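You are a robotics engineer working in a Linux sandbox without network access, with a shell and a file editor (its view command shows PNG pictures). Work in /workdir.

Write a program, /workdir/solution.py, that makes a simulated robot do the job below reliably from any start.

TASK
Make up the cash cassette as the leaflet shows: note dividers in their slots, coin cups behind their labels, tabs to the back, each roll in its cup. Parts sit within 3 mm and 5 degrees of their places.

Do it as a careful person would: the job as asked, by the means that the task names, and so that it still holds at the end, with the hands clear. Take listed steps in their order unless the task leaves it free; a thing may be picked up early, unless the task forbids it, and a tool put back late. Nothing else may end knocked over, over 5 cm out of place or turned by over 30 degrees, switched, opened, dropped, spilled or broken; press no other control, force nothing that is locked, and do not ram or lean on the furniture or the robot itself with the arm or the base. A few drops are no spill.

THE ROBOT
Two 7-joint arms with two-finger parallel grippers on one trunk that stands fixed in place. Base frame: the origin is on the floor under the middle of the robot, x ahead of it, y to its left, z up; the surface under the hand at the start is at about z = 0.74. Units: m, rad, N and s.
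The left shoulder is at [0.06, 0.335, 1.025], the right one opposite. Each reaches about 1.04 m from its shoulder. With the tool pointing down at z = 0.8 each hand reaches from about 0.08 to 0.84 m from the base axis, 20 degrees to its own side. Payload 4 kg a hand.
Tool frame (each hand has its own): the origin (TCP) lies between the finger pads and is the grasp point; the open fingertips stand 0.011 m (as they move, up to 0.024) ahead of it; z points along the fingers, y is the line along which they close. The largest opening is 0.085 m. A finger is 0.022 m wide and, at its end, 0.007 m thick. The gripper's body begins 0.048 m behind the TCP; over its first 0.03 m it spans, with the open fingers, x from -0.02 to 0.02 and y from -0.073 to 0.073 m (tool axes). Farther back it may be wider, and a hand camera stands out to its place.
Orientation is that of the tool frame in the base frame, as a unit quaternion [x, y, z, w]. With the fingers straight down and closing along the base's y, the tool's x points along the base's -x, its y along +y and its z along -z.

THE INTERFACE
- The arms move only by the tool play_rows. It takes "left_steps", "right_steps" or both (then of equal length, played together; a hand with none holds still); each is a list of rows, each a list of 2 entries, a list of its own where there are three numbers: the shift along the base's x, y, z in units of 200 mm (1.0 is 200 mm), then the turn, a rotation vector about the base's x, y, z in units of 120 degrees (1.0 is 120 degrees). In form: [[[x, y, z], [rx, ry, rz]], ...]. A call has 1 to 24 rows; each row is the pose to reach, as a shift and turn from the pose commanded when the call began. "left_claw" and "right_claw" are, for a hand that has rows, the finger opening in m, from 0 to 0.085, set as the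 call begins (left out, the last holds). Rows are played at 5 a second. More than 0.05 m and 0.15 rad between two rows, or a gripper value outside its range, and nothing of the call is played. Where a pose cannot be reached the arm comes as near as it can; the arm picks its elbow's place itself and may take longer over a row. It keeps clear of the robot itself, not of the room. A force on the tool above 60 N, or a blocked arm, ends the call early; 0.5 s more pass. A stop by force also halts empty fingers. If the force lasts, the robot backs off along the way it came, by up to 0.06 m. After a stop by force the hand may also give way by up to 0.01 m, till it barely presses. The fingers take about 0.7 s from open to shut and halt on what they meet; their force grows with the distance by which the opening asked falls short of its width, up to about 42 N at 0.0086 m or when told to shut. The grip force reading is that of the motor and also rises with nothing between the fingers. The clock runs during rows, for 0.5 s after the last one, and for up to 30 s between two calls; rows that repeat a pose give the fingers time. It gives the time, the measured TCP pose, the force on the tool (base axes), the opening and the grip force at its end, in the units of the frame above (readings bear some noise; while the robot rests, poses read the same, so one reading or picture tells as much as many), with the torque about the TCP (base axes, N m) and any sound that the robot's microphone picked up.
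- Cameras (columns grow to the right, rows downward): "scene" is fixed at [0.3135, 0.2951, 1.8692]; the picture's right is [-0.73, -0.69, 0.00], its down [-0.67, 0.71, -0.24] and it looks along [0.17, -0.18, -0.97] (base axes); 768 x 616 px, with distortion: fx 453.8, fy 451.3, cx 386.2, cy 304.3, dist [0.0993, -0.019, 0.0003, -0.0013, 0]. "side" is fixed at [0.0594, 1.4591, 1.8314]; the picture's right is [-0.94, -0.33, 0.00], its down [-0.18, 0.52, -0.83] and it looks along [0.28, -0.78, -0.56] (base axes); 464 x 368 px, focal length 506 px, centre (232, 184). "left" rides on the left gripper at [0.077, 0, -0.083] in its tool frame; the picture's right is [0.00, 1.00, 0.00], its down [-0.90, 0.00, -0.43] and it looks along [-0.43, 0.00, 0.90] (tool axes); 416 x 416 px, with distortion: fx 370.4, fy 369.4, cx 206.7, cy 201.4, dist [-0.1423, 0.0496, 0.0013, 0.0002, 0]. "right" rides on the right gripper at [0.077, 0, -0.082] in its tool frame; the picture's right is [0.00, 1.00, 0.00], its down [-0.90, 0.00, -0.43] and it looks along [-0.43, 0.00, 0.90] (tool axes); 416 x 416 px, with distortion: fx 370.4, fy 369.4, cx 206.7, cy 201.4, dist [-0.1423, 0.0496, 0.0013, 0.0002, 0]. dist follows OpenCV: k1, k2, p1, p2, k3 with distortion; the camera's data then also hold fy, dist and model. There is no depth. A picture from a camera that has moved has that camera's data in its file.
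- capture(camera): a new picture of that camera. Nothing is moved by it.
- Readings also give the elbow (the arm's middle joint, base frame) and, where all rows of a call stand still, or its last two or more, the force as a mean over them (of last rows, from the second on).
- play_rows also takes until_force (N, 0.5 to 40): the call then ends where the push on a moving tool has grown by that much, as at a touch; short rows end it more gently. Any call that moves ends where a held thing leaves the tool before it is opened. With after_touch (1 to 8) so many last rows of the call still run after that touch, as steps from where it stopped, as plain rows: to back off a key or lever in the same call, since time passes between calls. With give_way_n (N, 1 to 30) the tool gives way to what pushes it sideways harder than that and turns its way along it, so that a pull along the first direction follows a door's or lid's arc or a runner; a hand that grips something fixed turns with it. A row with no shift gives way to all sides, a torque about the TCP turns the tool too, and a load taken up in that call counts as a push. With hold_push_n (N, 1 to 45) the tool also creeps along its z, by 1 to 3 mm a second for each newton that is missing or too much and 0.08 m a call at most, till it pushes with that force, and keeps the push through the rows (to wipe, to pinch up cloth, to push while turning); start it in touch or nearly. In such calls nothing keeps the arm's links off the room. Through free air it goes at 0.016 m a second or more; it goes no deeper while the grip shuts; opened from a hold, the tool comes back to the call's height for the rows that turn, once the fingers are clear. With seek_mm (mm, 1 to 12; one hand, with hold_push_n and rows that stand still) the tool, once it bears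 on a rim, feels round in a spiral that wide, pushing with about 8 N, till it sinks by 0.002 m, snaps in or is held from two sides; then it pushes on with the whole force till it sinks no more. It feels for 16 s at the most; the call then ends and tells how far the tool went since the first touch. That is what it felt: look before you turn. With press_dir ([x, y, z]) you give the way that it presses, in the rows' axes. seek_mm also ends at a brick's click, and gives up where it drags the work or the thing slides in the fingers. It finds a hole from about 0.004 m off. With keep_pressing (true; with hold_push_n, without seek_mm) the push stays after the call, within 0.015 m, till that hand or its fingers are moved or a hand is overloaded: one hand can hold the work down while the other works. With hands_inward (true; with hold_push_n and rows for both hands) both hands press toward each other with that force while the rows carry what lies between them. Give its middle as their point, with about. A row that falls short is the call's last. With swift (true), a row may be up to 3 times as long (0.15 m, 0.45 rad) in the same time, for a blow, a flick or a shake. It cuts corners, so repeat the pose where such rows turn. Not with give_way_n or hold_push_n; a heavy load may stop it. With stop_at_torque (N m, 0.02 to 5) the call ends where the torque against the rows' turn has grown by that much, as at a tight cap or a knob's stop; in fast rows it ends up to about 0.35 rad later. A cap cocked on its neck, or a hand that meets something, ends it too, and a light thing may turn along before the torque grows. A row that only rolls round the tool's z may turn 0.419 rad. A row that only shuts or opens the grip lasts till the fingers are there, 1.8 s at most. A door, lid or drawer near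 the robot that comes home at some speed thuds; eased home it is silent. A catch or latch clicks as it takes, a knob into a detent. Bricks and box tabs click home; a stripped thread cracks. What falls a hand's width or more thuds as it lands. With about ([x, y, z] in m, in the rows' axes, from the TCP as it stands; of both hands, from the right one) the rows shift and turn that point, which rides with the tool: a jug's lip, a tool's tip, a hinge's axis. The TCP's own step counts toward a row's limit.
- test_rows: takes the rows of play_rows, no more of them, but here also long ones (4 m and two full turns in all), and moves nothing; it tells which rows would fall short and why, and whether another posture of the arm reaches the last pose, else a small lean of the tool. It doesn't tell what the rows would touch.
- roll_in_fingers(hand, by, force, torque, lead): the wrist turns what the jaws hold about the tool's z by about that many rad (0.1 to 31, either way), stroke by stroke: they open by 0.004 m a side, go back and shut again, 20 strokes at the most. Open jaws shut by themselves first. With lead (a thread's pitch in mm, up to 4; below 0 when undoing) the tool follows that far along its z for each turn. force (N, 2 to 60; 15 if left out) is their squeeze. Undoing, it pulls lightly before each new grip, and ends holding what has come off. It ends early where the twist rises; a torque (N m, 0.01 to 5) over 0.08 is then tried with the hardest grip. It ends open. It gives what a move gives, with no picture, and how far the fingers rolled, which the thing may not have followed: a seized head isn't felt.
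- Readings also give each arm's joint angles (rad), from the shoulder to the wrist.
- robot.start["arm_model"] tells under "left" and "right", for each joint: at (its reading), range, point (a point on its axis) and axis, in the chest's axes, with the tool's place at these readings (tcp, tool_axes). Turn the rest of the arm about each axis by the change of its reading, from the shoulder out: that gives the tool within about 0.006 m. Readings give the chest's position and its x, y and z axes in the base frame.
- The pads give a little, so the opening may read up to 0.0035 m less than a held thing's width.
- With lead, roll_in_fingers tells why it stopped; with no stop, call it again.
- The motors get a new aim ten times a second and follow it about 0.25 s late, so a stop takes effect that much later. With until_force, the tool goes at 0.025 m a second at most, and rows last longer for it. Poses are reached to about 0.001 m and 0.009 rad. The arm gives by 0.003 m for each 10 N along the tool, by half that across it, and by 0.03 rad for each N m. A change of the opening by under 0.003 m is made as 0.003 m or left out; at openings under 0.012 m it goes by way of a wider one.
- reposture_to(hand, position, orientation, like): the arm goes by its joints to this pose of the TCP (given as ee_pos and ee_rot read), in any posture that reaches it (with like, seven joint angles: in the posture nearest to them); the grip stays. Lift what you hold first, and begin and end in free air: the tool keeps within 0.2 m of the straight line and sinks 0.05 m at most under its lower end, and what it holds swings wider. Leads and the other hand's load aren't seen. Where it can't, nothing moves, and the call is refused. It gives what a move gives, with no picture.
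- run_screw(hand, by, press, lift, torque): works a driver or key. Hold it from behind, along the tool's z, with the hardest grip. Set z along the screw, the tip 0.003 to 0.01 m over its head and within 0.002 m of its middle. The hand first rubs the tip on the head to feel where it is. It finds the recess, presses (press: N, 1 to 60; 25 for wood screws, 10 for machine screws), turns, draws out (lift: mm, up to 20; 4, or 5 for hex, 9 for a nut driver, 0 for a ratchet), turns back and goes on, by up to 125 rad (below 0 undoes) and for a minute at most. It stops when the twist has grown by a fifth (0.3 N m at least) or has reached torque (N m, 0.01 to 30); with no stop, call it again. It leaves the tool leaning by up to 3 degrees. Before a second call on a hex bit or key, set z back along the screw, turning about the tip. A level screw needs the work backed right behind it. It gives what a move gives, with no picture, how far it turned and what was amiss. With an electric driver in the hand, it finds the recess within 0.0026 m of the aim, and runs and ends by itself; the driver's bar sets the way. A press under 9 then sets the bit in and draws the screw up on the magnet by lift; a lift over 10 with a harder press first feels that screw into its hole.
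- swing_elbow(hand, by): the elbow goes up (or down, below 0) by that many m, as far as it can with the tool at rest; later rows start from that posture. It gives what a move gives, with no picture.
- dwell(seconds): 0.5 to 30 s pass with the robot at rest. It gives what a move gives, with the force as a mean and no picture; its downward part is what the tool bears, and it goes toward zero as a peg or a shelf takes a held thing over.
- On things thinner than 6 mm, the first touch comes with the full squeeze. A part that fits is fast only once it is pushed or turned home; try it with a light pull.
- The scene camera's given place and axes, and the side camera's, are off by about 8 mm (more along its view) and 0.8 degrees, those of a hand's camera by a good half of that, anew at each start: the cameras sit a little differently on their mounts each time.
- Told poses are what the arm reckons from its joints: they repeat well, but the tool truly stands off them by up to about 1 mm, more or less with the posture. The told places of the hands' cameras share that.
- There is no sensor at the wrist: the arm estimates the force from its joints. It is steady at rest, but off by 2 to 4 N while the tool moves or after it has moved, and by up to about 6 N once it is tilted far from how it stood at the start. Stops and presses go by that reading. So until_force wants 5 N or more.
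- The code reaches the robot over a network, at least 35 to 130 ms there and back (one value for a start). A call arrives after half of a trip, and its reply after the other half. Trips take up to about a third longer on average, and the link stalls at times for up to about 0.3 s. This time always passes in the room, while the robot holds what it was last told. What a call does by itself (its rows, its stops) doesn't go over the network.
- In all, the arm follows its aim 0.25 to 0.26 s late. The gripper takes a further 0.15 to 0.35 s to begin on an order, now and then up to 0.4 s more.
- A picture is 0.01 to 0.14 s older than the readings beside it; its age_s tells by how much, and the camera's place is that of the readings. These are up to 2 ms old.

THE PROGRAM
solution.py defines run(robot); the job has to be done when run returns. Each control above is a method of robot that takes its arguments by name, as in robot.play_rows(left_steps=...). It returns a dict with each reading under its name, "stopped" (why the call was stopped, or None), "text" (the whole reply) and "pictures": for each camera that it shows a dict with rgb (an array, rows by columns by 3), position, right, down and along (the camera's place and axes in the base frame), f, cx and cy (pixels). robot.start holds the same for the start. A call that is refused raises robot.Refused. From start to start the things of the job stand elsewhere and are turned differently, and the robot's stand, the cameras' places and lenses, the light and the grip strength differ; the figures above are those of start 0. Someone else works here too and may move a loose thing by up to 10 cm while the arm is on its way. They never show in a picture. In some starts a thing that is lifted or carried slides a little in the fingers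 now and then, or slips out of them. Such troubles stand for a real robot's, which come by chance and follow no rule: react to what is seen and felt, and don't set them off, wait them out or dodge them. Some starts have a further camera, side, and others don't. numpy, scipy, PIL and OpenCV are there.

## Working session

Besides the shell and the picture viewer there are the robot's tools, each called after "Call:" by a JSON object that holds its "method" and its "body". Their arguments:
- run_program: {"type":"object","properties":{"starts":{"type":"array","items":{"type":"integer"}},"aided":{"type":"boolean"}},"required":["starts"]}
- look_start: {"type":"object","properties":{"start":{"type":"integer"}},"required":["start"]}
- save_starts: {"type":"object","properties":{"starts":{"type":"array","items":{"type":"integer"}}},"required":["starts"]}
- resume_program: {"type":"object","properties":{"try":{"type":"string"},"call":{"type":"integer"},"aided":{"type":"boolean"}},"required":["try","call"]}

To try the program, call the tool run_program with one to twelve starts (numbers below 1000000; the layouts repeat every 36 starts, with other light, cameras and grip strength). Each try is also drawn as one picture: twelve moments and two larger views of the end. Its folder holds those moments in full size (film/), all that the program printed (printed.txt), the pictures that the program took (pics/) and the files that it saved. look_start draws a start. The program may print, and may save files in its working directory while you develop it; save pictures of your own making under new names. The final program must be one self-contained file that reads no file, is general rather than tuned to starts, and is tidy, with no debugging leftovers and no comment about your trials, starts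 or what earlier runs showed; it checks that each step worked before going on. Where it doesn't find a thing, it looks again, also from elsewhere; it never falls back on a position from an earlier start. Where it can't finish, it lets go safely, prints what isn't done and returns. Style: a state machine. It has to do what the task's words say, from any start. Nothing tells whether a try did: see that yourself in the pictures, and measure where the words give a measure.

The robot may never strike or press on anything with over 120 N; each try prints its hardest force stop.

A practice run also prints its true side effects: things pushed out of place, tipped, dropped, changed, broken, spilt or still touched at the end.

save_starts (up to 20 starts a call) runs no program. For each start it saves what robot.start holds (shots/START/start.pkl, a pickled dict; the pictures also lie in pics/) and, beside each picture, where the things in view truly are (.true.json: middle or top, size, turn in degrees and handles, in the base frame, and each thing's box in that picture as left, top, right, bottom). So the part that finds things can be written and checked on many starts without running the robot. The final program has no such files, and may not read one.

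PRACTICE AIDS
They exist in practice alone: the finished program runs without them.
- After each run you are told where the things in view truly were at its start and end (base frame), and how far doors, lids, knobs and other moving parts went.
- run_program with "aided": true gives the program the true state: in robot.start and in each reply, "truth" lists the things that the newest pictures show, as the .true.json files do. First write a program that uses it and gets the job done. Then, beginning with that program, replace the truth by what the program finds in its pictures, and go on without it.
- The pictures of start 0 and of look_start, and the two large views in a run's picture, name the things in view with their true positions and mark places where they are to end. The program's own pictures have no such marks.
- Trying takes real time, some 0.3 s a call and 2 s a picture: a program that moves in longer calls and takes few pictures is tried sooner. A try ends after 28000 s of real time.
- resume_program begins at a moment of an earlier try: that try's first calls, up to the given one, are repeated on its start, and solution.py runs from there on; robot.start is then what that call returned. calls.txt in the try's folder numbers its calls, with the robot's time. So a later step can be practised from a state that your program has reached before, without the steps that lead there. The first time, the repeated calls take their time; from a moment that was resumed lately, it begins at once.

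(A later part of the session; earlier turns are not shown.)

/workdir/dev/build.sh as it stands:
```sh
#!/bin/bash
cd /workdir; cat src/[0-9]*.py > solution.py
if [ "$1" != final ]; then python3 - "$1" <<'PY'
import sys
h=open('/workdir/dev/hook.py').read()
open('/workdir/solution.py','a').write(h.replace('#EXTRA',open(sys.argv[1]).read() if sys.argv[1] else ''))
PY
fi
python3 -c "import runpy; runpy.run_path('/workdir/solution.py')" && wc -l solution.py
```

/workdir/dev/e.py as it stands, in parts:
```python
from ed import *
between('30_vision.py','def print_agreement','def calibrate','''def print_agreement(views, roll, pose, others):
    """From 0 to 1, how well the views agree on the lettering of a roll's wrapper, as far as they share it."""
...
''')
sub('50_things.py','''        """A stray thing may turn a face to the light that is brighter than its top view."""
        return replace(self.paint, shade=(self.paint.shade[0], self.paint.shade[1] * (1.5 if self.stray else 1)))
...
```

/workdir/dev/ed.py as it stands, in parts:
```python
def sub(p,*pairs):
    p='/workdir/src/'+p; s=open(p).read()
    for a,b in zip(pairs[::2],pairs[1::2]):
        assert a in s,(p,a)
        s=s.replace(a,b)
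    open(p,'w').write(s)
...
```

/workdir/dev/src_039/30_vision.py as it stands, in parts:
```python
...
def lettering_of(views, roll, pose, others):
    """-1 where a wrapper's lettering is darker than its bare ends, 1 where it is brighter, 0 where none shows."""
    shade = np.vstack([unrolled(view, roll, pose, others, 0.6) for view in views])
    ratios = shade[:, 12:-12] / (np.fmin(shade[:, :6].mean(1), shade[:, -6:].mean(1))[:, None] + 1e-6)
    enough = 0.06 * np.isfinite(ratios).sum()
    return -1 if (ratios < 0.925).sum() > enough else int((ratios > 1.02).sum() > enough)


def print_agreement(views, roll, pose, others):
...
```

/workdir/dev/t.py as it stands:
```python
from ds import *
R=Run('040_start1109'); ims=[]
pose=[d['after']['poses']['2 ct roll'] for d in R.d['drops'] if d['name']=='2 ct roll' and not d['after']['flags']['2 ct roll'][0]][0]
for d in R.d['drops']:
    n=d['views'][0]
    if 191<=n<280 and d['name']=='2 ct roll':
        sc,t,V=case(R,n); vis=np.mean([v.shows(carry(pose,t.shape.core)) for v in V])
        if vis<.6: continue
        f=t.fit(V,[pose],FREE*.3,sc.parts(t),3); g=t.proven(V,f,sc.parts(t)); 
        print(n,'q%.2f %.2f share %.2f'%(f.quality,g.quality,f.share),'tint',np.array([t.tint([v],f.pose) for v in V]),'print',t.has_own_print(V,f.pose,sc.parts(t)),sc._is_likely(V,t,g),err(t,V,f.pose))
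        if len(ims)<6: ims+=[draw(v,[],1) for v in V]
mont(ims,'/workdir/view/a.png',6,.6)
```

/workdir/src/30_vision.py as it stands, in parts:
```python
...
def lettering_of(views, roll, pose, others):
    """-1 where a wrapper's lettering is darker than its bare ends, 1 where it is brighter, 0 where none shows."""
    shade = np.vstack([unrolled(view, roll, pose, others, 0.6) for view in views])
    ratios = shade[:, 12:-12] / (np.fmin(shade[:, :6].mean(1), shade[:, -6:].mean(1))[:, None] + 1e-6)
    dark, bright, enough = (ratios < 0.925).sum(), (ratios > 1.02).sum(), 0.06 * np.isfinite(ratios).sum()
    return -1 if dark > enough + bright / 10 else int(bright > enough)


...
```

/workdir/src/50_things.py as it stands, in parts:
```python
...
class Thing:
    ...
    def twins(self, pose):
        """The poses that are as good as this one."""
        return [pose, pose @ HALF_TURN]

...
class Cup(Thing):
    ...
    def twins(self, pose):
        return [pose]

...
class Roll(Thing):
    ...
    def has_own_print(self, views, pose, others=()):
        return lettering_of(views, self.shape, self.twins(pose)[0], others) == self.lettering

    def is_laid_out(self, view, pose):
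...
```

```bash
cd /workdir/dev && python3 - <<'E'
from ed import *
sub('30_vision.py','''    dark, bright, enough = (ratios < 0.925).sum(), (ratios > 1.02).sum(), 0.06 * np.isfinite(ratios).sum()
    return -1 if dark > enough + bright / 10 else int(bright > enough)
''','''    enough = 0.06 * np.isfinite(ratios).sum()
    dark = (ratios < 0.925).sum() - (ratios > 1.075).sum() / 5  # beside bright strokes, dark is a shadow
    return -1 if dark > enough else int((ratios > 1.02).sum() > enough)
''')
sub('50_things.py','''        return lettering_of(views, self.shape, self.twins(pose)[0], others) == self.lettering
''','''        """After two vain hunts it has waited for the other rolls, so none is left to take it for."""
        return self.vain_hunts > 1 or lettering_of(views, self.shape, self.twins(pose)[0], others) == self.lettering
''')
E
./build.sh final; OMP_NUM_THREADS=1 python3 t.py; cat ../src/70_planning.py
```

```text
2352 solution.py
191 q0.76 0.78 share 0.89 tint [1. 1. 1.] print True True 1.327619926208024
194 q0.81 0.81 share 0.89 tint [1. 1. 1.] print True True 0.864911703268962
197 q0.79 0.80 share 0.89 tint [1. 1. 1.] print True True 2.14230239292342
200 q0.78 0.80 share 0.91 tint [1. 1. 1.] print False True 1.3770285496801973
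203 q0.82 0.83 share 0.88 tint [0.9  1.   0.91] print True True 0.5909600092783305
209 q0.86 0.82 share 0.67 tint [0.9 1.  0.9] print False True 0.4244836823215134


# ---------------------------------------------------------------- planning

HOVER = 45 * MM                # above a grasp, for the last look
CARRY_HEIGHT = TABLE + 0.068   # of a load's foot: above the tabs and the dividers
CLEAR_HEIGHT = TABLE + 0.10    # of an empty hand's TCP
BERTH = 6 * MM                 # round a load that is carried; below it, at least twice that
LANE = 70 * MM                 # this far behind the cassette's middle a hand passes the leaflet
GAP = 0.8 * MM
HAND_GAP = 12 * MM
RELAY_COST = 2.0
MEETING_SPOT = (-0.02, 0.0, 0.13)


@dataclass
class Plan:
    arm: Arm
    grasp: Grasp
    pose: np.ndarray         # of the thing as it lies, the way round in which it is to be taken
    cost: float
    back: np.ndarray = None  # from the grasp to where the hand hovers before it
    relay: "Plan" = None     # how the other hand takes the thing over

    @property
    def tool(self):
        return self.pose @ self.grasp.pose


def grasping_boxes(grasp):
    return np.vstack([hand_boxes(grasp.opening), finger_boxes(grasp.width)])


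def release_height(bulk, boxes, tool, most, sweep=UP * HOVER):
    """How far above that pose the hand has to stay to be clear of everything; endless beyond the most."""
    height = 0.0
    while height <= most:
        room = bulk.room(boxes, raised(tool, height), sweep)
        if room > GAP:
            return height
        height += max(GAP - room, 0.5 * MM)
    return np.inf


def lifting_strain(arm, thing, pose, grasp):
    tool = pose @ grasp.pose
    if tool[2, 2] > -0.4:
        return np.inf
    return max(arm.strain(tool), arm.strain(raised(tool, max(CARRY_HEIGHT - thing.foot(pose), HOVER))))


def leaving_cost(arm, thing, grasp, bulk):
    """What it costs to let go at the seat; the hand may not lean to where the other one watches."""
    tool = thing.seat @ grasp.pose
    if tool[1, 2] * arm.side > 0.45:
        return np.inf
    return release_height(bulk, grasping_boxes(grasp), tool, thing.drop) / (6 * MM)


def approached(plan, thing, bulk):
    """The plan with its way in, and dearer by how tight that is; endlessly dear where there is none."""
    tool, hand, itself = plan.tool, hand_boxes(plan.grasp.opening), Bulk([(thing.shape.boxes, plan.pose)])
    for back in (unit(UP - tool[:3, 1] * tool[2, 1]) * HOVER, -tool[:3, 2] * HOVER):
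        room = bulk.room(grasping_boxes(plan.grasp), tool, back, enough=4 * MM)
        if room > GAP and itself.room(hand, tool, back) > GAP and all(
                body.room(hand, frame(back) @ tool, UP * 0.1) > GAP for body in (bulk, itself)):
            return replace(plan, cost=plan.cost + (4 * MM - room) / (3 * MM), back=back)
    return replace(plan, cost=np.inf)


def takings(arm, thing, pose, grasps):
    """The grasps that the arm can reach, the easiest first."""
    plans = [Plan(arm, grasp, twin, grasp.cost + lifting_strain(arm, thing, twin, grasp) + 3 * abs(tool[2, 1])
                  + sum(2 * abs(tool[:, 1] @ failed[:, 1]) for failed in thing.misgrasps
                        if np.linalg.norm(tool[:, 3] - failed[:, 3]) < 12 * MM))
             for twin in thing.twins(pose) for grasp in grasps for tool in [twin @ grasp.pose]]
    return sorted((plan for plan in plans if plan.cost < np.inf), key=lambda plan: plan.cost)


def plan_move(arm, thing, pose, grasps, bulk):
    """The easiest grasp by which the arm can take the thing at the pose and leave it in its seat."""
    strains = {grasp: lifting_strain(arm, thing, thing.seat, grasp) for grasp in grasps}
    options = [replace(plan, cost=plan.cost + strains[plan.grasp])
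               for plan in takings(arm, thing, pose, [grasp for grasp in strains if strains[grasp] < np.inf])]
    best, least = None, np.inf
    for plan in sorted(options, key=lambda plan: plan.cost):
        if plan.cost >= least:
            break
        plan = approached(plan, thing, bulk)
        if plan.cost < least:
            plan.cost += leaving_cost(arm, thing, plan.grasp, bulk)
        if plan.cost < least:
            best, least = plan, plan.cost
    return best


def meeting(giver, taker, holds, spot, bulk):
    """The least strain with which two hands can hold a thing together near the spot, and its pose then."""
    wrists = [carry(hold, (0, 0, -WRIST_TO_TCP)) for hold in holds]
    left = unit(wrists[0] - wrists[1]) * giver.side
    ahead = unit(np.cross(left, wrists[0] + wrists[1]))
    square = frame(axes=np.array([ahead, left, np.cross(ahead, left)]))
    options = []
    for lift, *angles in itertools.product((0, 0.04), both_ways(0, 20), both_ways(0, 20), both_ways(0, 20, 40)):
        pose = frame(spot + UP * lift) @ turn(*np.array(angles) * DEG) @ square
        tools = [pose @ holds[0], pose @ holds[1]]
        if all(tool[2, 2] < -0.25 for tool in tools):
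            options.append((lift / 0.04 + np.linalg.norm(angles) / 60 + sum(
                max(arm.strain(tool), arm.strain(tool @ shift(z=-2 * HOVER)))
                for arm, tool in zip((giver, taker), tools)), pose))
    return next((option for option in sorted(options, key=lambda option: option[0]) if all(
        bulk.room(hand_boxes(WIDE), option[1] @ hold, enough=0.02) > 0.012 for hold in holds)), (np.inf, None))


def plan_relay(giver, taker, thing, grasps, scene):
    """The easiest way for one hand to pick the thing up, and for the other to take it over and seat it."""
    bulk, itself = scene.bulk(thing), Bulk([(thing.shape.boxes, np.eye(4))])
    firsts = [approached(plan, thing, bulk) for plan in takings(giver, thing, thing.pose, grasps)[:1500]]
    seconds = [(cost + leaving_cost(taker, thing, grasp, bulk), grasp) for grasp in grasps
               for cost in [grasp.cost + lifting_strain(taker, thing, thing.seat, grasp)] if cost < np.inf
               and itself.room(hand_boxes(grasp.opening), grasp.pose, -grasp.pose[:3, 2] * HOVER) > 2 * MM]
    pairs = [(RELAY_COST + first.cost + cost, first, grasp) for first in firsts if first.cost < np.inf
             for cost, grasp in seconds if cost < np.inf and first.grasp.pose[:3, 2] @ grasp.pose[:3, 2] < 0.45]
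    best, least = None, np.inf
    for cost, first, grasp in sorted(pairs, key=lambda pair: pair[0])[:6000]:
        if cost >= least:
            break
        hold = first.grasp.pose @ shift(z=first.grasp.grope)
        room = Bulk([(hand_boxes(first.grasp.opening), hold)]).room(
            hand_boxes(grasp.opening), grasp.pose, -grasp.pose[:3, 2] * HOVER, enough=0.04)
        cost += (0.04 - room) / 0.01
        if room > HAND_GAP and cost < least:
            strain, pose = meeting(giver, taker, (hold, grasp.pose), carry(scene.middle, MEETING_SPOT), bulk)
            if cost + strain < least:
                least = cost + strain
                best = replace(first, cost=least, relay=Plan(taker, grasp, pose, least))
    return best


def plan_recovery(arms, thing, scene):
    """The easiest way for either hand, or both, to seat a thing however it lies."""
    grasps, bulk = [*thing.grasps(), *thing.rare_grasps()], scene.bulk(thing)
    plans = [plan_move(arm, thing, thing.pose, grasps, bulk) for arm in arms]
    if not any(plan and plan.cost < 2 * RELAY_COST + thing.drop / (6 * MM) for plan in plans):
        plans += [plan_relay(*pair, thing, grasps, scene) for pair in (arms, arms[::-1])]
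    return min(filter(None, plans), key=lambda plan: plan.cost + (plan.arm is not arms[0]), default=None)


@dataclass
class Drag:
    """The fingertips move a thing along: they either bear on it, or go down behind it."""
    arm: Arm
    tool: np.ndarray
    stroke: np.ndarray
    grope: float = 0.0  # so much lower they feel for a touch
    bearing: float = 0.0  # so far past that touch they go, to bear on it
    opening: float = 0.0

    def repeats(self, other):
        return apart(self.tool, other.tool)[0] < 6 * MM and unit(self.stroke) @ unit(other.stroke) > 0.9


def shut_hands(arms, thing, spot, step):
    """The ways to hold shut fingertips at the spot, level with the thing's foot."""
    for arm, spin, pitch in itertools.product(arms, range(0, 360, step), both_ways(0, 12, 25, 40)):
        tool = (shift(*spot[:2], thing.foot(thing.pose)) @ attitude(heading(thing.pose) + spin * DEG, pitch * DEG)
                @ shift(z=-tip_reach(0.0)))
        if arm.strain(tool) < np.inf:
            yield arm, tool, abs(pitch) / 10


def easiest_drag(options):
    options = [(cost + max(drag.arm.strain(frame(move) @ drag.tool) for move in (UP * 0.08, drag.stroke)), drag)
               for cost, drag in options]
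    cost, drag = min(options, key=lambda option: option[0], default=(np.inf, None))
    return drag if cost < np.inf else None


def plan_drag(arms, thing, way, bulk, bearing=1.5 * MM):
    """Bear on its crest, and draw it that way."""
    hand, itself, stroke = hand_boxes(0.0), Bulk([(thing.shape.boxes, thing.pose)]), thing.stroke(way)
    options = []
    for arm, tool, cost in shut_hands(arms, thing, thing.crest(), 45):
        tool = raised(tool, release_height(itself, hand, tool, np.inf) - GAP)
        room = min(bulk.room(hand, tool, sweep, enough=4 * MM) for sweep in (UP * 0.1, stroke))
        if room > GAP:
            options.append((cost - room / (3 * MM) - abs(tool[:3, 0] @ unit(stroke)),
                            Drag(arm, tool, stroke, 10 * MM, bearing)))
    return easiest_drag(options)


def plan_nudge(arms, thing, way, bulk):
    """Push it that way at the middle of its rear side, as low as the fingertips can go."""
    hand, itself, middle = hand_boxes(0.0), Bulk([(thing.shape.boxes, thing.pose)]), thing.middle(thing.pose)
    ahead = max((turn(z=heading(thing.pose) + angle * DEG)[:3, 0] for angle in range(0, 360, 90)), key=way.dot)
    rear = middle + ahead * ((carry(thing.pose, corners(thing.shape.body)) - middle) @ ahead).min()
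    stroke, options = way + ahead * 4 * MM, []
    for arm, tool, cost in shut_hands(arms, thing, rear, 90):
        while itself.room(hand, tool, UP * 0.1) < 3 * MM:
            tool = frame(-ahead * MM) @ tool
        lift = release_height(bulk, hand, tool, 0.04, stroke)
        if lift < np.inf:
            tool = raised(tool, lift)
            room = bulk.room(hand, raised(tool, 4 * MM), UP * 0.1, enough=4 * MM)
            if room > GAP and itself.room(hand, frame(ahead * 8 * MM) @ tool) < -0.3 * MM:
                options.append((cost + (lift - room) / (3 * MM) - abs(tool[:3, 1] @ ahead),
                                Drag(arm, tool, stroke, grope=4 * MM)))
    return easiest_drag(options)


def plan_centring(arm, roll, bulk):
    """The fingers straddle a seated roll from end to end and push it to its cup's middle; a long one is dragged."""
    opening, way = min(roll.shape.length + 8 * MM, WIDE), roll.way_to_middle()
    hand, itself, ahead = hand_boxes(opening), Bulk([(roll.shape.boxes, roll.pose)]), unit(way)
    rim, options = roll.crest() - ahead * roll.shape.length / 2, []
    for spin, tilt, dip, gap in itertools.product(both_ways(90), both_ways(0, 6, 12), (6, 4, 2.5, 1.8), (2.5, 1.3)):
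        axes, stroke = attitude(heading(roll.seat) + spin * DEG) @ turn(x=tilt * DEG), way + ahead * (gap - 0.7) * MM
        tool = (frame(rim - (ahead * gap + UP * dip) * MM) @ axes
                @ shift(0, np.sign(axes[:3, 1] @ ahead) * opening / 2, -tip_reach(opening)))
        room = min(bulk.room(hand, tool, sweep, enough=3 * MM) for sweep in (UP * 0.1, stroke))
        if min(room, itself.room(hand, tool, UP * 0.1)) > GAP:
            options.append((abs(tilt) / 10 - dip / 2 - gap - room / MM, Drag(arm, tool, stroke, opening=opening)))
    return easiest_drag(options) or plan_drag([arm], roll, way, bulk, 4 * MM)


def free_ways(thing, pose, lengths, scene):
    """The ways along which it can slide from the pose, the shortest and smoothest first."""
    bulk, boxes, lifted = scene.bulk(thing), thing.shape.boxes, raised(pose, 2 * MM)
    least, uphill = min(bulk.room(boxes, lifted), 0), thing.crest() - thing.middle(thing.pose)
    options = []
    for length, angle in itertools.product(np.array(lengths) * MM, range(0, 360, 30)):
        way = turn(z=heading(pose) + angle * DEG)[:3, 0] * length
        scrape = 8 * max(least - bulk.room(boxes, lifted, way), 0)
        if scrape < min(length, 0.06) and scene.is_on_table(frame(way) @ pose, 0.03):
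            options.append((length + scrape + unit(way) @ uphill / 4 + way[0] / 3, way))
    return [way for _, way in sorted(options, key=lambda option: option[0])]


def plan_freeing(arms, thing, scene):
    """An untried drag toward where the thing is easy to take; failing that, any that shifts or rocks it."""
    grasps, bulk = [grasp for grasp in (*thing.grasps(), *thing.rare_grasps()) if grasp.cost < 3], scene.bulk(thing)
    shortfall = min(4 + 7 * len(thing.drags), 18) * MM

    def frees(way):
        moved = frame(way - unit(way) * shortfall) @ thing.pose
        plans = [plan for arm in arms for plan in takings(arm, thing, moved, grasps)]
        return any(approached(plan, thing, bulk).cost < np.inf for plan in plans[::len(plans) // 500 + 1])

    options, rocks = [], [turn(z=heading(thing.pose) + angle * DEG)[:3, 0] * 0.015 for angle in both_ways(90)]
    for way in free_ways(thing, thing.pose, shortfall / MM + np.array([6, 14, 26, 42, 66, 95, 130]), scene) or rocks:
        drags = (planner(arms, thing, way, bulk) for planner in (plan_nudge, plan_drag))
        drag = next((drag for drag in drags if drag and not any(map(drag.repeats, thing.drags))), None)
        if drag and frees(way):
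            return drag
        options += [(way, drag)] * bool(drag)
    for way, drag in options:
        onward = free_ways(thing, frame(way * 0.9) @ thing.pose, (70, 130), scene)
        if any(frees(way + leg) for leg in onward if unit(leg)[0] < -0.8):
            return drag
    return min((drag for _, drag in options), default=None,
               key=lambda drag: abs(np.linalg.norm(drag.stroke) - 0.05) + 2 * max(drag.stroke[0], 0))


def at_height(pose, height):
    return raised(pose, height - pose[2, 3])


def at_least(pose, height):
    return at_height(pose, max(pose[2, 3], height))


def round_leaflet(arm, scene, start, end):
    """The corners of a level way that passes in front of the leaflet."""
    lane, leaflet = scene.middle[0, 3] + LANE, Bulk([scene.leaflet])
    if abs(start[1, 3] - end[1, 3]) < 0.12 and all(
            leaflet.room(hand_boxes(WIDE), pose) > 5 * MM for pose in arm.leg(start, end, 0.02)):
        return []
    return [shift(lane - pose[0, 3]) @ pose for pose in (start, end) if pose[0, 3] > lane + 0.02]


def plan_route(arm, scene, thing, grip, routes):
    """The tool's level way along one of the routes, high enough for the load however far it slides in the fingers."""
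    bulk, start = scene.bulk(thing, leaflet=False), arm.pose
    sag = release_height(Bulk([(thing.shape.boxes, routes[0][-1])]), finger_boxes(max(arm.opening - MM, 0)),
                         routes[0][-1] @ grip, np.inf)
    options = []
    for route in routes:
        stops = [at_height(pose @ grip, start[2, 3]) for pose in route]
        stops = [start, *round_leaflet(arm, scene, start, stops[0]), *stops]
        way = [start] + [pose for a, b in zip(stops, stops[1:]) for pose in arm.leg(a, b, 0.02)]
        lift = 20 * MM
        for pose in way:
            while lift < 0.15 and min(
                    bulk.room(thing.shape.boxes, raised(pose, lift - BERTH) @ inverse(grip), UP * HOVER),
                    bulk.room(hand_boxes(arm.opening), raised(pose, lift), UP * HOVER)) < BERTH:
                lift += 2 * MM
        for more in np.linspace(0, max(min(sag, thing.most_sag) - 2 * BERTH, 0), 3):
            strain = max(arm.strain(raised(pose, lift + more)) for pose in way)
            options.append((min(strain, 9) + len(way) / 40 - 2 * len(route) - more / 0.01,
                            [raised(pose, lift + more) for pose in stops]))
    return min(options, key=lambda option: option[0])[1]


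@dataclass
class Shove:
    """Two spread fingers go down to the rack, then take it along to its end pose."""
    path: list
    opening: float
    end: np.ndarray


def arc(rack, length, angle):
    """The rack's poses along an arc that begins across its slots; its y points away from the robot."""
    return [rack @ turn(z=angle * part / 2) @ shift(y=length * part * np.sinc(angle * part / 2 / np.pi))
            @ turn(z=angle * part / 2) for part in np.linspace(0, 1, 5)]


def plan_shove(arm, bulk, poses, opening, spot, depth, pitches):
    """The way to follow the poses with the fingers' near side, so far from their tips, on that spot of the rack."""
    for pitch in pitches:
        hold = frame(spot) @ attitude(np.pi / 2, pitch * DEG) @ shift(11 * MM, 0, depth - tip_reach(opening))
        path = [pose @ hold for pose in poses]
        if all(arm.strain(raised(tool, lift)) < 1 for tool in path for lift in (0, 0.08)) and all(
                bulk.room(hand_boxes(opening), tool, UP * HOVER) > 1.5 * MM for tool in path):
            return Shove(path, opening, poses[-1])
    return None


def plan_unracking(arm, divider, pose, grasps, bulk):
    """As plan_move, but the fingers may lean the divider toward the robot by the play in its slot."""
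    upright, leaning = (plan_move(arm, divider, pose @ way, grasps, bulk) for way in (np.eye(4), SLOT_PLAY))
    return leaning if not upright or (leaning and leaning.cost < upright.cost - 0.6) else upright


def plan_pull(arm, scene):
    """The least pull by the farthest divider that brings them all well within reach, or else the best there is."""
    others, boxes = scene.bulk(RACK, *scene.racked), loaded_rack(scene.racked.values()).boxes
    behind = max(slot[1, 3] for slot in scene.racked.values()) + 1.5 * MM

    def beyond_reach(rack):
        return sum(not plan_move(arm, divider, rack @ slot @ SLOT_PLAY, divider.grasps(), others)
                   for divider, slot in scene.racked.items())

    options = [(length * MM, angle * DEG) for length in range(8, 121, 4) for angle in range(-60, 61, 4)
               if abs(angle * DEG) * 33 <= length]
    best, least = None, 2 * beyond_reach(scene.rack)
    for length, angle in sorted(options, key=lambda option: np.hypot(option[0] / 0.05, option[1] / 0.4)):
        poses = arc(scene.rack, -length, angle)
        room = min(others.room(boxes, raised(pose, 2.5 * MM)) for pose in poses[1:])
        if room > -3 * MM and least > 0:
            flaws = (room < 2 * MM) / 2 + 2 * beyond_reach(poses[-1])
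            if flaws < least:
                flaws += beyond_reach(arc(scene.rack, 7 * MM - length, angle * 0.85)[-1]) / 2
            spot = (np.clip(-angle / length * 0.0015, -25 * MM, 25 * MM), behind, 53 * MM)
            shove = flaws < least and plan_shove(arm, others, [poses[0] @ shift(y=9 * MM), *poses], WIDE,
                                                 spot, 16 * MM, range(0, 51, 5))
            if shove:
                best, least = shove, flaws
    return best


def rack_astray(scene, rack):
    """How far the rack is from where it was found: 1 is 5 cm or 30 degrees."""
    return np.linalg.norm(np.array(apart(rack, scene.rack_home)) / (0.05, 30 * DEG))


def plan_push(arm, scene):
    """The way back for the empty rack, as far as it is free; the fingertips' corners sit in its nearest slot."""
    way = untwist(inverse(scene.rack) @ scene.rack_home)
    way[5] = wrap(way[5], np.pi)
    shoves = (plan_shove(arm, scene.bulk(RACK), [scene.rack @ twist(way * share * part) for part in (0, 0, 0.5, 1)], 0.07,
                         (0, RACK_SLOTS[0][1, 3], RACK.bounds[1, 2] - 3.5 * MM), 0, (40, 50, 30)) for share in (1, 0.7, 0.4))
    return next(filter(None, shoves), None)
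```

```bash
cd /workdir/dev && cat hook.py; cat dropc.py
```

```text
# ================= development hooks
import pickle as _pk, time as _time, traceback as _tb
np.set_printoptions(suppress=True,precision=1,linewidth=200)
_log=open('log.txt','w',buffering=1); _N={'view':0,'call':0,'job':None,'truth':None}
def LOG(*a): print(*a,file=_log)
_NAMES=dict(zip(COINS,['one cent','two cent','five cent','ten cent','twenty cent','fifty cent','one euro','two euro']))
def _six(p): return untwist(p)/[MM,MM,MM,DEG,DEG,DEG]
def _truths(thing):
    n='note divider' if isinstance(thing,Divider) else _NAMES[thing.name.rsplit(' ',1)[0]]+' '+thing.name.rsplit(' ',1)[1]
    return [t for t in _N['truth'] or [] if t['name']==n] or [t for t in _N.get('last',{}).values() if t['name']==n]
def _vs_truth(thing,pose):
    T=_N['truth']
    if not T or pose is None: return ''
    n='note divider' if isinstance(thing,Divider) else _NAMES[thing.name.rsplit(' ',1)[0]]+' '+thing.name.rsplit(' ',1)[1]
    c=carry(pose,thing.shape.bounds.mean(0)); T=[t for t in T if t['name']==n]
    if not T: return ''
    t=min(T,key=lambda t:np.linalg.norm(c-t['centre']))
    return 'err%s yaw%.0f tilt%s'%((c-t['centre'])/MM,wrap(heading(pose)/DEG-t['yaw']-90*(n[0]!='n'),thing.turns*10),t['tilt'])
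class _Robot:
    def __init__(s,r): s._r=r; s.start=r.start; s.Refused=r.Refused
    def __getattr__(s,n):
        f=getattr(s._r,n)
        def g(**k):
            _N['call']+=1
            try: o=f(**k)
            except s.Refused as e: LOG('   REFUSED',n,e); raise
            if o.get('truth'): _N['truth']=o['truth']; _N.setdefault('last',{}).update({t['name']:t for t in o['truth']})
            if n=='capture': _N['pic']=o['pictures'][k['camera']]
            elif o.get('stopped') or 'reach' in o['text'] or 'sound' in o['text'].lower() or 'heard' in o['text'].lower():
                LOG('   #%d'%_N['call'],'STOP',o.get('stopped'),'|',' '.join(l for l in o['text'].split('\n') if not l.startswith(('left_','right_','chest','time_s')))[:300])
            if n=='reposture_to': LOG('   reposture',k['hand'])
            return o
        return g
def _wrap(cls,name,after):
    f=getattr(cls,name)
    def g(self,*a,**k):
        r=f(self,*a,**k); after(self,r,*a,**k); return r
    setattr(cls,name,g)
def _a_look(arm,v):
    _N['view']+=1; v.n=_N['view']; p=dict(_N['pic'],position=v.told[:3,3].copy()); rgb=p.pop('rgb')
    cv2.imwrite('v%03d.jpg'%v.n,np.asarray(rgb)[...,::-1],[cv2.IMWRITE_JPEG_QUALITY,97,cv2.IMWRITE_JPEG_SAMPLING_FACTOR,cv2.IMWRITE_JPEG_SAMPLING_FACTOR_444])
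    _N.setdefault('views',{})[v.n]=dict(pic=p,tool=arm.pose,opening=arm.opening,arm=arm.name,truth=_N['truth'],call=_N['call'])
_wrap(Arm,'look',_a_look)
def _a_feel(arm,r,*goals,**k):
    if not r: LOG('   feel stop: off',(arm.pose[:3,3]-goals[-1][:3,3])/MM,'F',arm.read('contact_force'),'w %.1f'%(arm.opening/MM))
_wrap(Arm,'feel',_a_feel)
_wrap(Arm,'set_fingers',lambda arm,r,o:LOG('   fingers %.0f: w %.1f f %.0f F'%(o/MM,arm.opening/MM,arm.read('grip_force')),arm.read('contact_force')))
def _a_fit(t,fit,views,poses,span,others,guesses=1,play=0.):
    J=_N['job']; pose=poses[0]
    if J.thing is t and not t.missing and _N['state'] not in ('hunt','inspect','review'):
        LOG('   fit v%d q%.2f s%.2f tint%.2f d'%(views[0].n,fit.quality,fit.share,t.tint(views,fit.pose)),_six(inverse(pose)@fit.pose),_vs_truth(t,fit.pose))
        _N.setdefault('fits',[]).append(dict(views=[(v.n,v.told,v.covers) for v in views],name=t.name,start=pose,pose=fit.pose,span=span,play=play,q=fit.quality,state=_N['state'],seat=t.seat,cassette=J.scene.cassette,grasp=J.plan and J.plan.grasp.pose,poses={x.name:x.pose for x in J.scene.things},rack=J.scene.rack))
_wrap(Thing,'fit',_a_fit)
_wrap(Scene,'_sight_cassette',lambda s,f,v,*a:LOG('   %s v%d q%.2f s%.2f'%('anchor' if f.quality>.55 else 'WEAK CASSETTE',v[0].n,f.quality,f.share),_six(inverse(s.middle)@f.pose)))
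_wrap(Scene,'follow_rack',lambda s,r,v:LOG('   rack v%d'%v.n,[d.missing for d in s.racked][:1],None if s.rack is None else _six(s.rack)[[0,1,5]],[_vs_truth(d,d.pose) for d in s.racked][:1]))
_wrap(Scene,'update',lambda s,r,v,things:any(t.missing for t in things) and LOG('   update v%d missing'%v.n,[t.name for t in things if t.missing]))
def _a_cal(J,r,arm):
    LOG('   cal',arm.name,None if r[0] is None else _six(r[0])[[0,1,5]],_six(arm.mount.error),np.round(arm.mount.white*100),r[1])
_wrap(Job,'calibrate_camera',_a_cal)
def _gs(p):
    g=p.grasp; return '%s w%.0f tip%s z%s'%(p.arm.name[0],g.width/MM,np.rint(carry(g.pose,(0,0,tip_reach(g.width)))/MM).astype(int),np.round(g.pose[:3,2],1))
def _snap(s): return dict(poses={x.name:x.pose for x in s.things},flags={x.name:(x.missing,x.stray,x.seated) for x in s.things},racked=[x.name for x in s.racked],rack=s.rack,cassette=s.cassette,middle=s.middle,mat=list(s.mat),leaflet=s.leaflet)
_survey0=Scene.survey
def _survey(s,V,w):
    d=dict(name=w.name,views=[v.n for v in V],before=_snap(s)); r=_survey0(s,V,w); d['after']=_snap(s); _N.setdefault('drops',[]).append(d)
    for t in r:
        if t is w or d['before']['flags'][t.name]!=d['after']['flags'][t.name]:
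            LOG('   survey v%d'%V[0].n,t.name,'MISSING' if t.missing else ('seated' if t.seated else 'stray %s up%s'%(np.rint(carry(inverse(s.cassette),t.middle(t.pose))/MM),t.pose[2,:3]))+' q%.2f '%refine(V,t.shape,t.pose,FREE*1e-3,s.parts(t),(2,)).quality+_vs_truth(t,t.pose).split(' yaw')[0])
    return r
Scene.survey=_survey
def _state(name):
    f=getattr(Job,name)
    def g(J):
        t=_time.process_time(); c=_N['call']; _N['state']=name[3:]
        r=f(J); x=''
        if name=='on_choose' and r in(State.FIND,State.HUNT): LOG('%s try %d #%d t%.0f'%(J.thing.name.upper(),J.thing.tries,c,J.arm.readings['time_s']))
        if J.thing: _N.setdefault('story',{}).setdefault(J.thing.name,[]).append(name[3:]+'>'+r.name)
        if name=='on_plan' and r is State.GRASP:
            x=_gs(J.plan)+(' => '+_gs(J.plan.relay) if J.plan.relay else '')+' cost%.1f'%J.plan.cost
        if name=='on_set_up' and J.scene: x='\n      '.join(['']+[t.name+' '+_vs_truth(t,t.pose) for t in J.scene.things if _vs_truth(t,t.pose)])
        if name=='on_set_up' and J.scene: _N['setup']=_snap(J.scene); LOG('   leaflet',J.scene.leaflet[0] is LEAFLET,_six(inverse(J.scene.middle)@J.scene.leaflet[1]@turn(y=-LEAFLET_LEAN))[[0,1,5]])
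        if name=='on_drag': x='stroke%s %s'%(J.drag.stroke/MM,'bear' if J.drag.bearing else 'push')
        if name=='on_check' and J.thing.pose is not None: x='off %.1f mm %.1f deg'%tuple(np.array(J.thing.off_seat())/(MM,DEG))
        if name in('on_lower','on_carry'): x='F%s w%.1f'%(J.arm.read('contact_force'),J.arm.opening/MM)+(' TWISTED %s'%J.arm.read('joint angles') if J.arm.is_twisted() else '')
        if name not in('on_choose','on_release'): LOG(' %s>%s #%d cpu%.1f'%(name[3:],r.name,_N['call'],_time.process_time()-t),x)
        if name=='on_choose' and J.thing and STOP_AT and J.thing.name==STOP_AT: return State.RETURN_RACK
        return r
    setattr(Job,name,g)
for _n in [n for n in dir(Job) if n.startswith('on_')]: _state(_n)
STOP_AT=None
_CODE={'carry>SET_DOWN':'d','align>SET_DOWN':'a','lower>SET_DOWN':'l','hand_over>SET_DOWN':'X','hand_over>CARRY':'H','grasp>CHOOSE':'g','plan>CHOOSE':'N','check>HUNT':'c','lower>ALIGN':'b','pull_rack>CHOOSE':'p','pull_rack>PLAN':'P','find>HUNT':'F','hunt>CHOOSE':'.','drag>CHOOSE':'n','drag>CHECK':'m','align>SEEK_CASSETTE':'S','check>SEEK_CASSETTE':'s','choose>REVIEW':'r'}
#EXTRA
def run(robot):
    J=None
    try:
        J=_N['job']=Job(_Robot(robot)); J.run()
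    except Exception:
        LOG(_tb.format_exc()); print(_tb.format_exc()[-400:])
    if J and J.scene: print('t%.0f'%J.arm.readings['time_s'],'; '.join(n.replace(' note divider','D').replace(' ','')+':'+w for n,e in _N.get('story',{}).items() for w in [''.join(_CODE.get(k,'') for k in e)] if w))
    _pk.dump(dict(setup=_N.get('setup'),drops=_N.get('drops'),views=_N.get('views'),fits=_N.get('fits'),cassette=J.scene and J.scene.cassette,mounts={n:(a.mount.error,a.mount.white) for n,a in J.arms.items()}),open('data.pkl','wb'))
_rng=None
P_DROP={Divider:.5,Cup:.85,Roll:.6}
_move0=Arm.move
def _move(arm,*goals,**k):
    global _rng
    J=_N['job']
    if not k.get('swift') or J.thing.stray: return _move0(arm,*goals,**k)
    if _rng is None: _rng=np.random.default_rng(int(np.asarray(J.robot.start['pictures']['left']['rgb']).sum()))
    if _rng.random()>P_DROP[type(J.thing)]: return _move0(arm,*goals,**k)
    poses=[]
    for a,b in zip((arm.pose,)+goals,goals):
        if not near(a,b,.1*MM,.001): poses+=arm.leg(a,b,STEADY,.25)+[b]
    poses+=poses[-1:]*3; n=int(_rng.integers(0,len(poses)-3))
    for i in range(0,n,24):
        if not arm._play(poses[i:min(i+24,n)],arm.pose,swift=True): return False
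    arm._play(poses[n:n+3],arm.pose,claw=min(J.plan.grasp.width+.003,.085),swift=True)
    _move0(arm,raised(arm.pose,.05),claw=J.plan.grasp.opening); arm.set_fingers(0); LOG('   DROP')
    return False
Arm.move=_move
```

```bash
cd /workdir && dev/build.sh final && cp -r src dev/src_041 && grep -n "LOG\|open(\|pickle\|truth\|imwrite" solution.py; awk 'length>125{print FILENAME": "FNR": "length}' solution.py; python3 -m pyflakes solution.py 2>/dev/null
```

```text
2352 solution.py
solution.py: 857: 126
```

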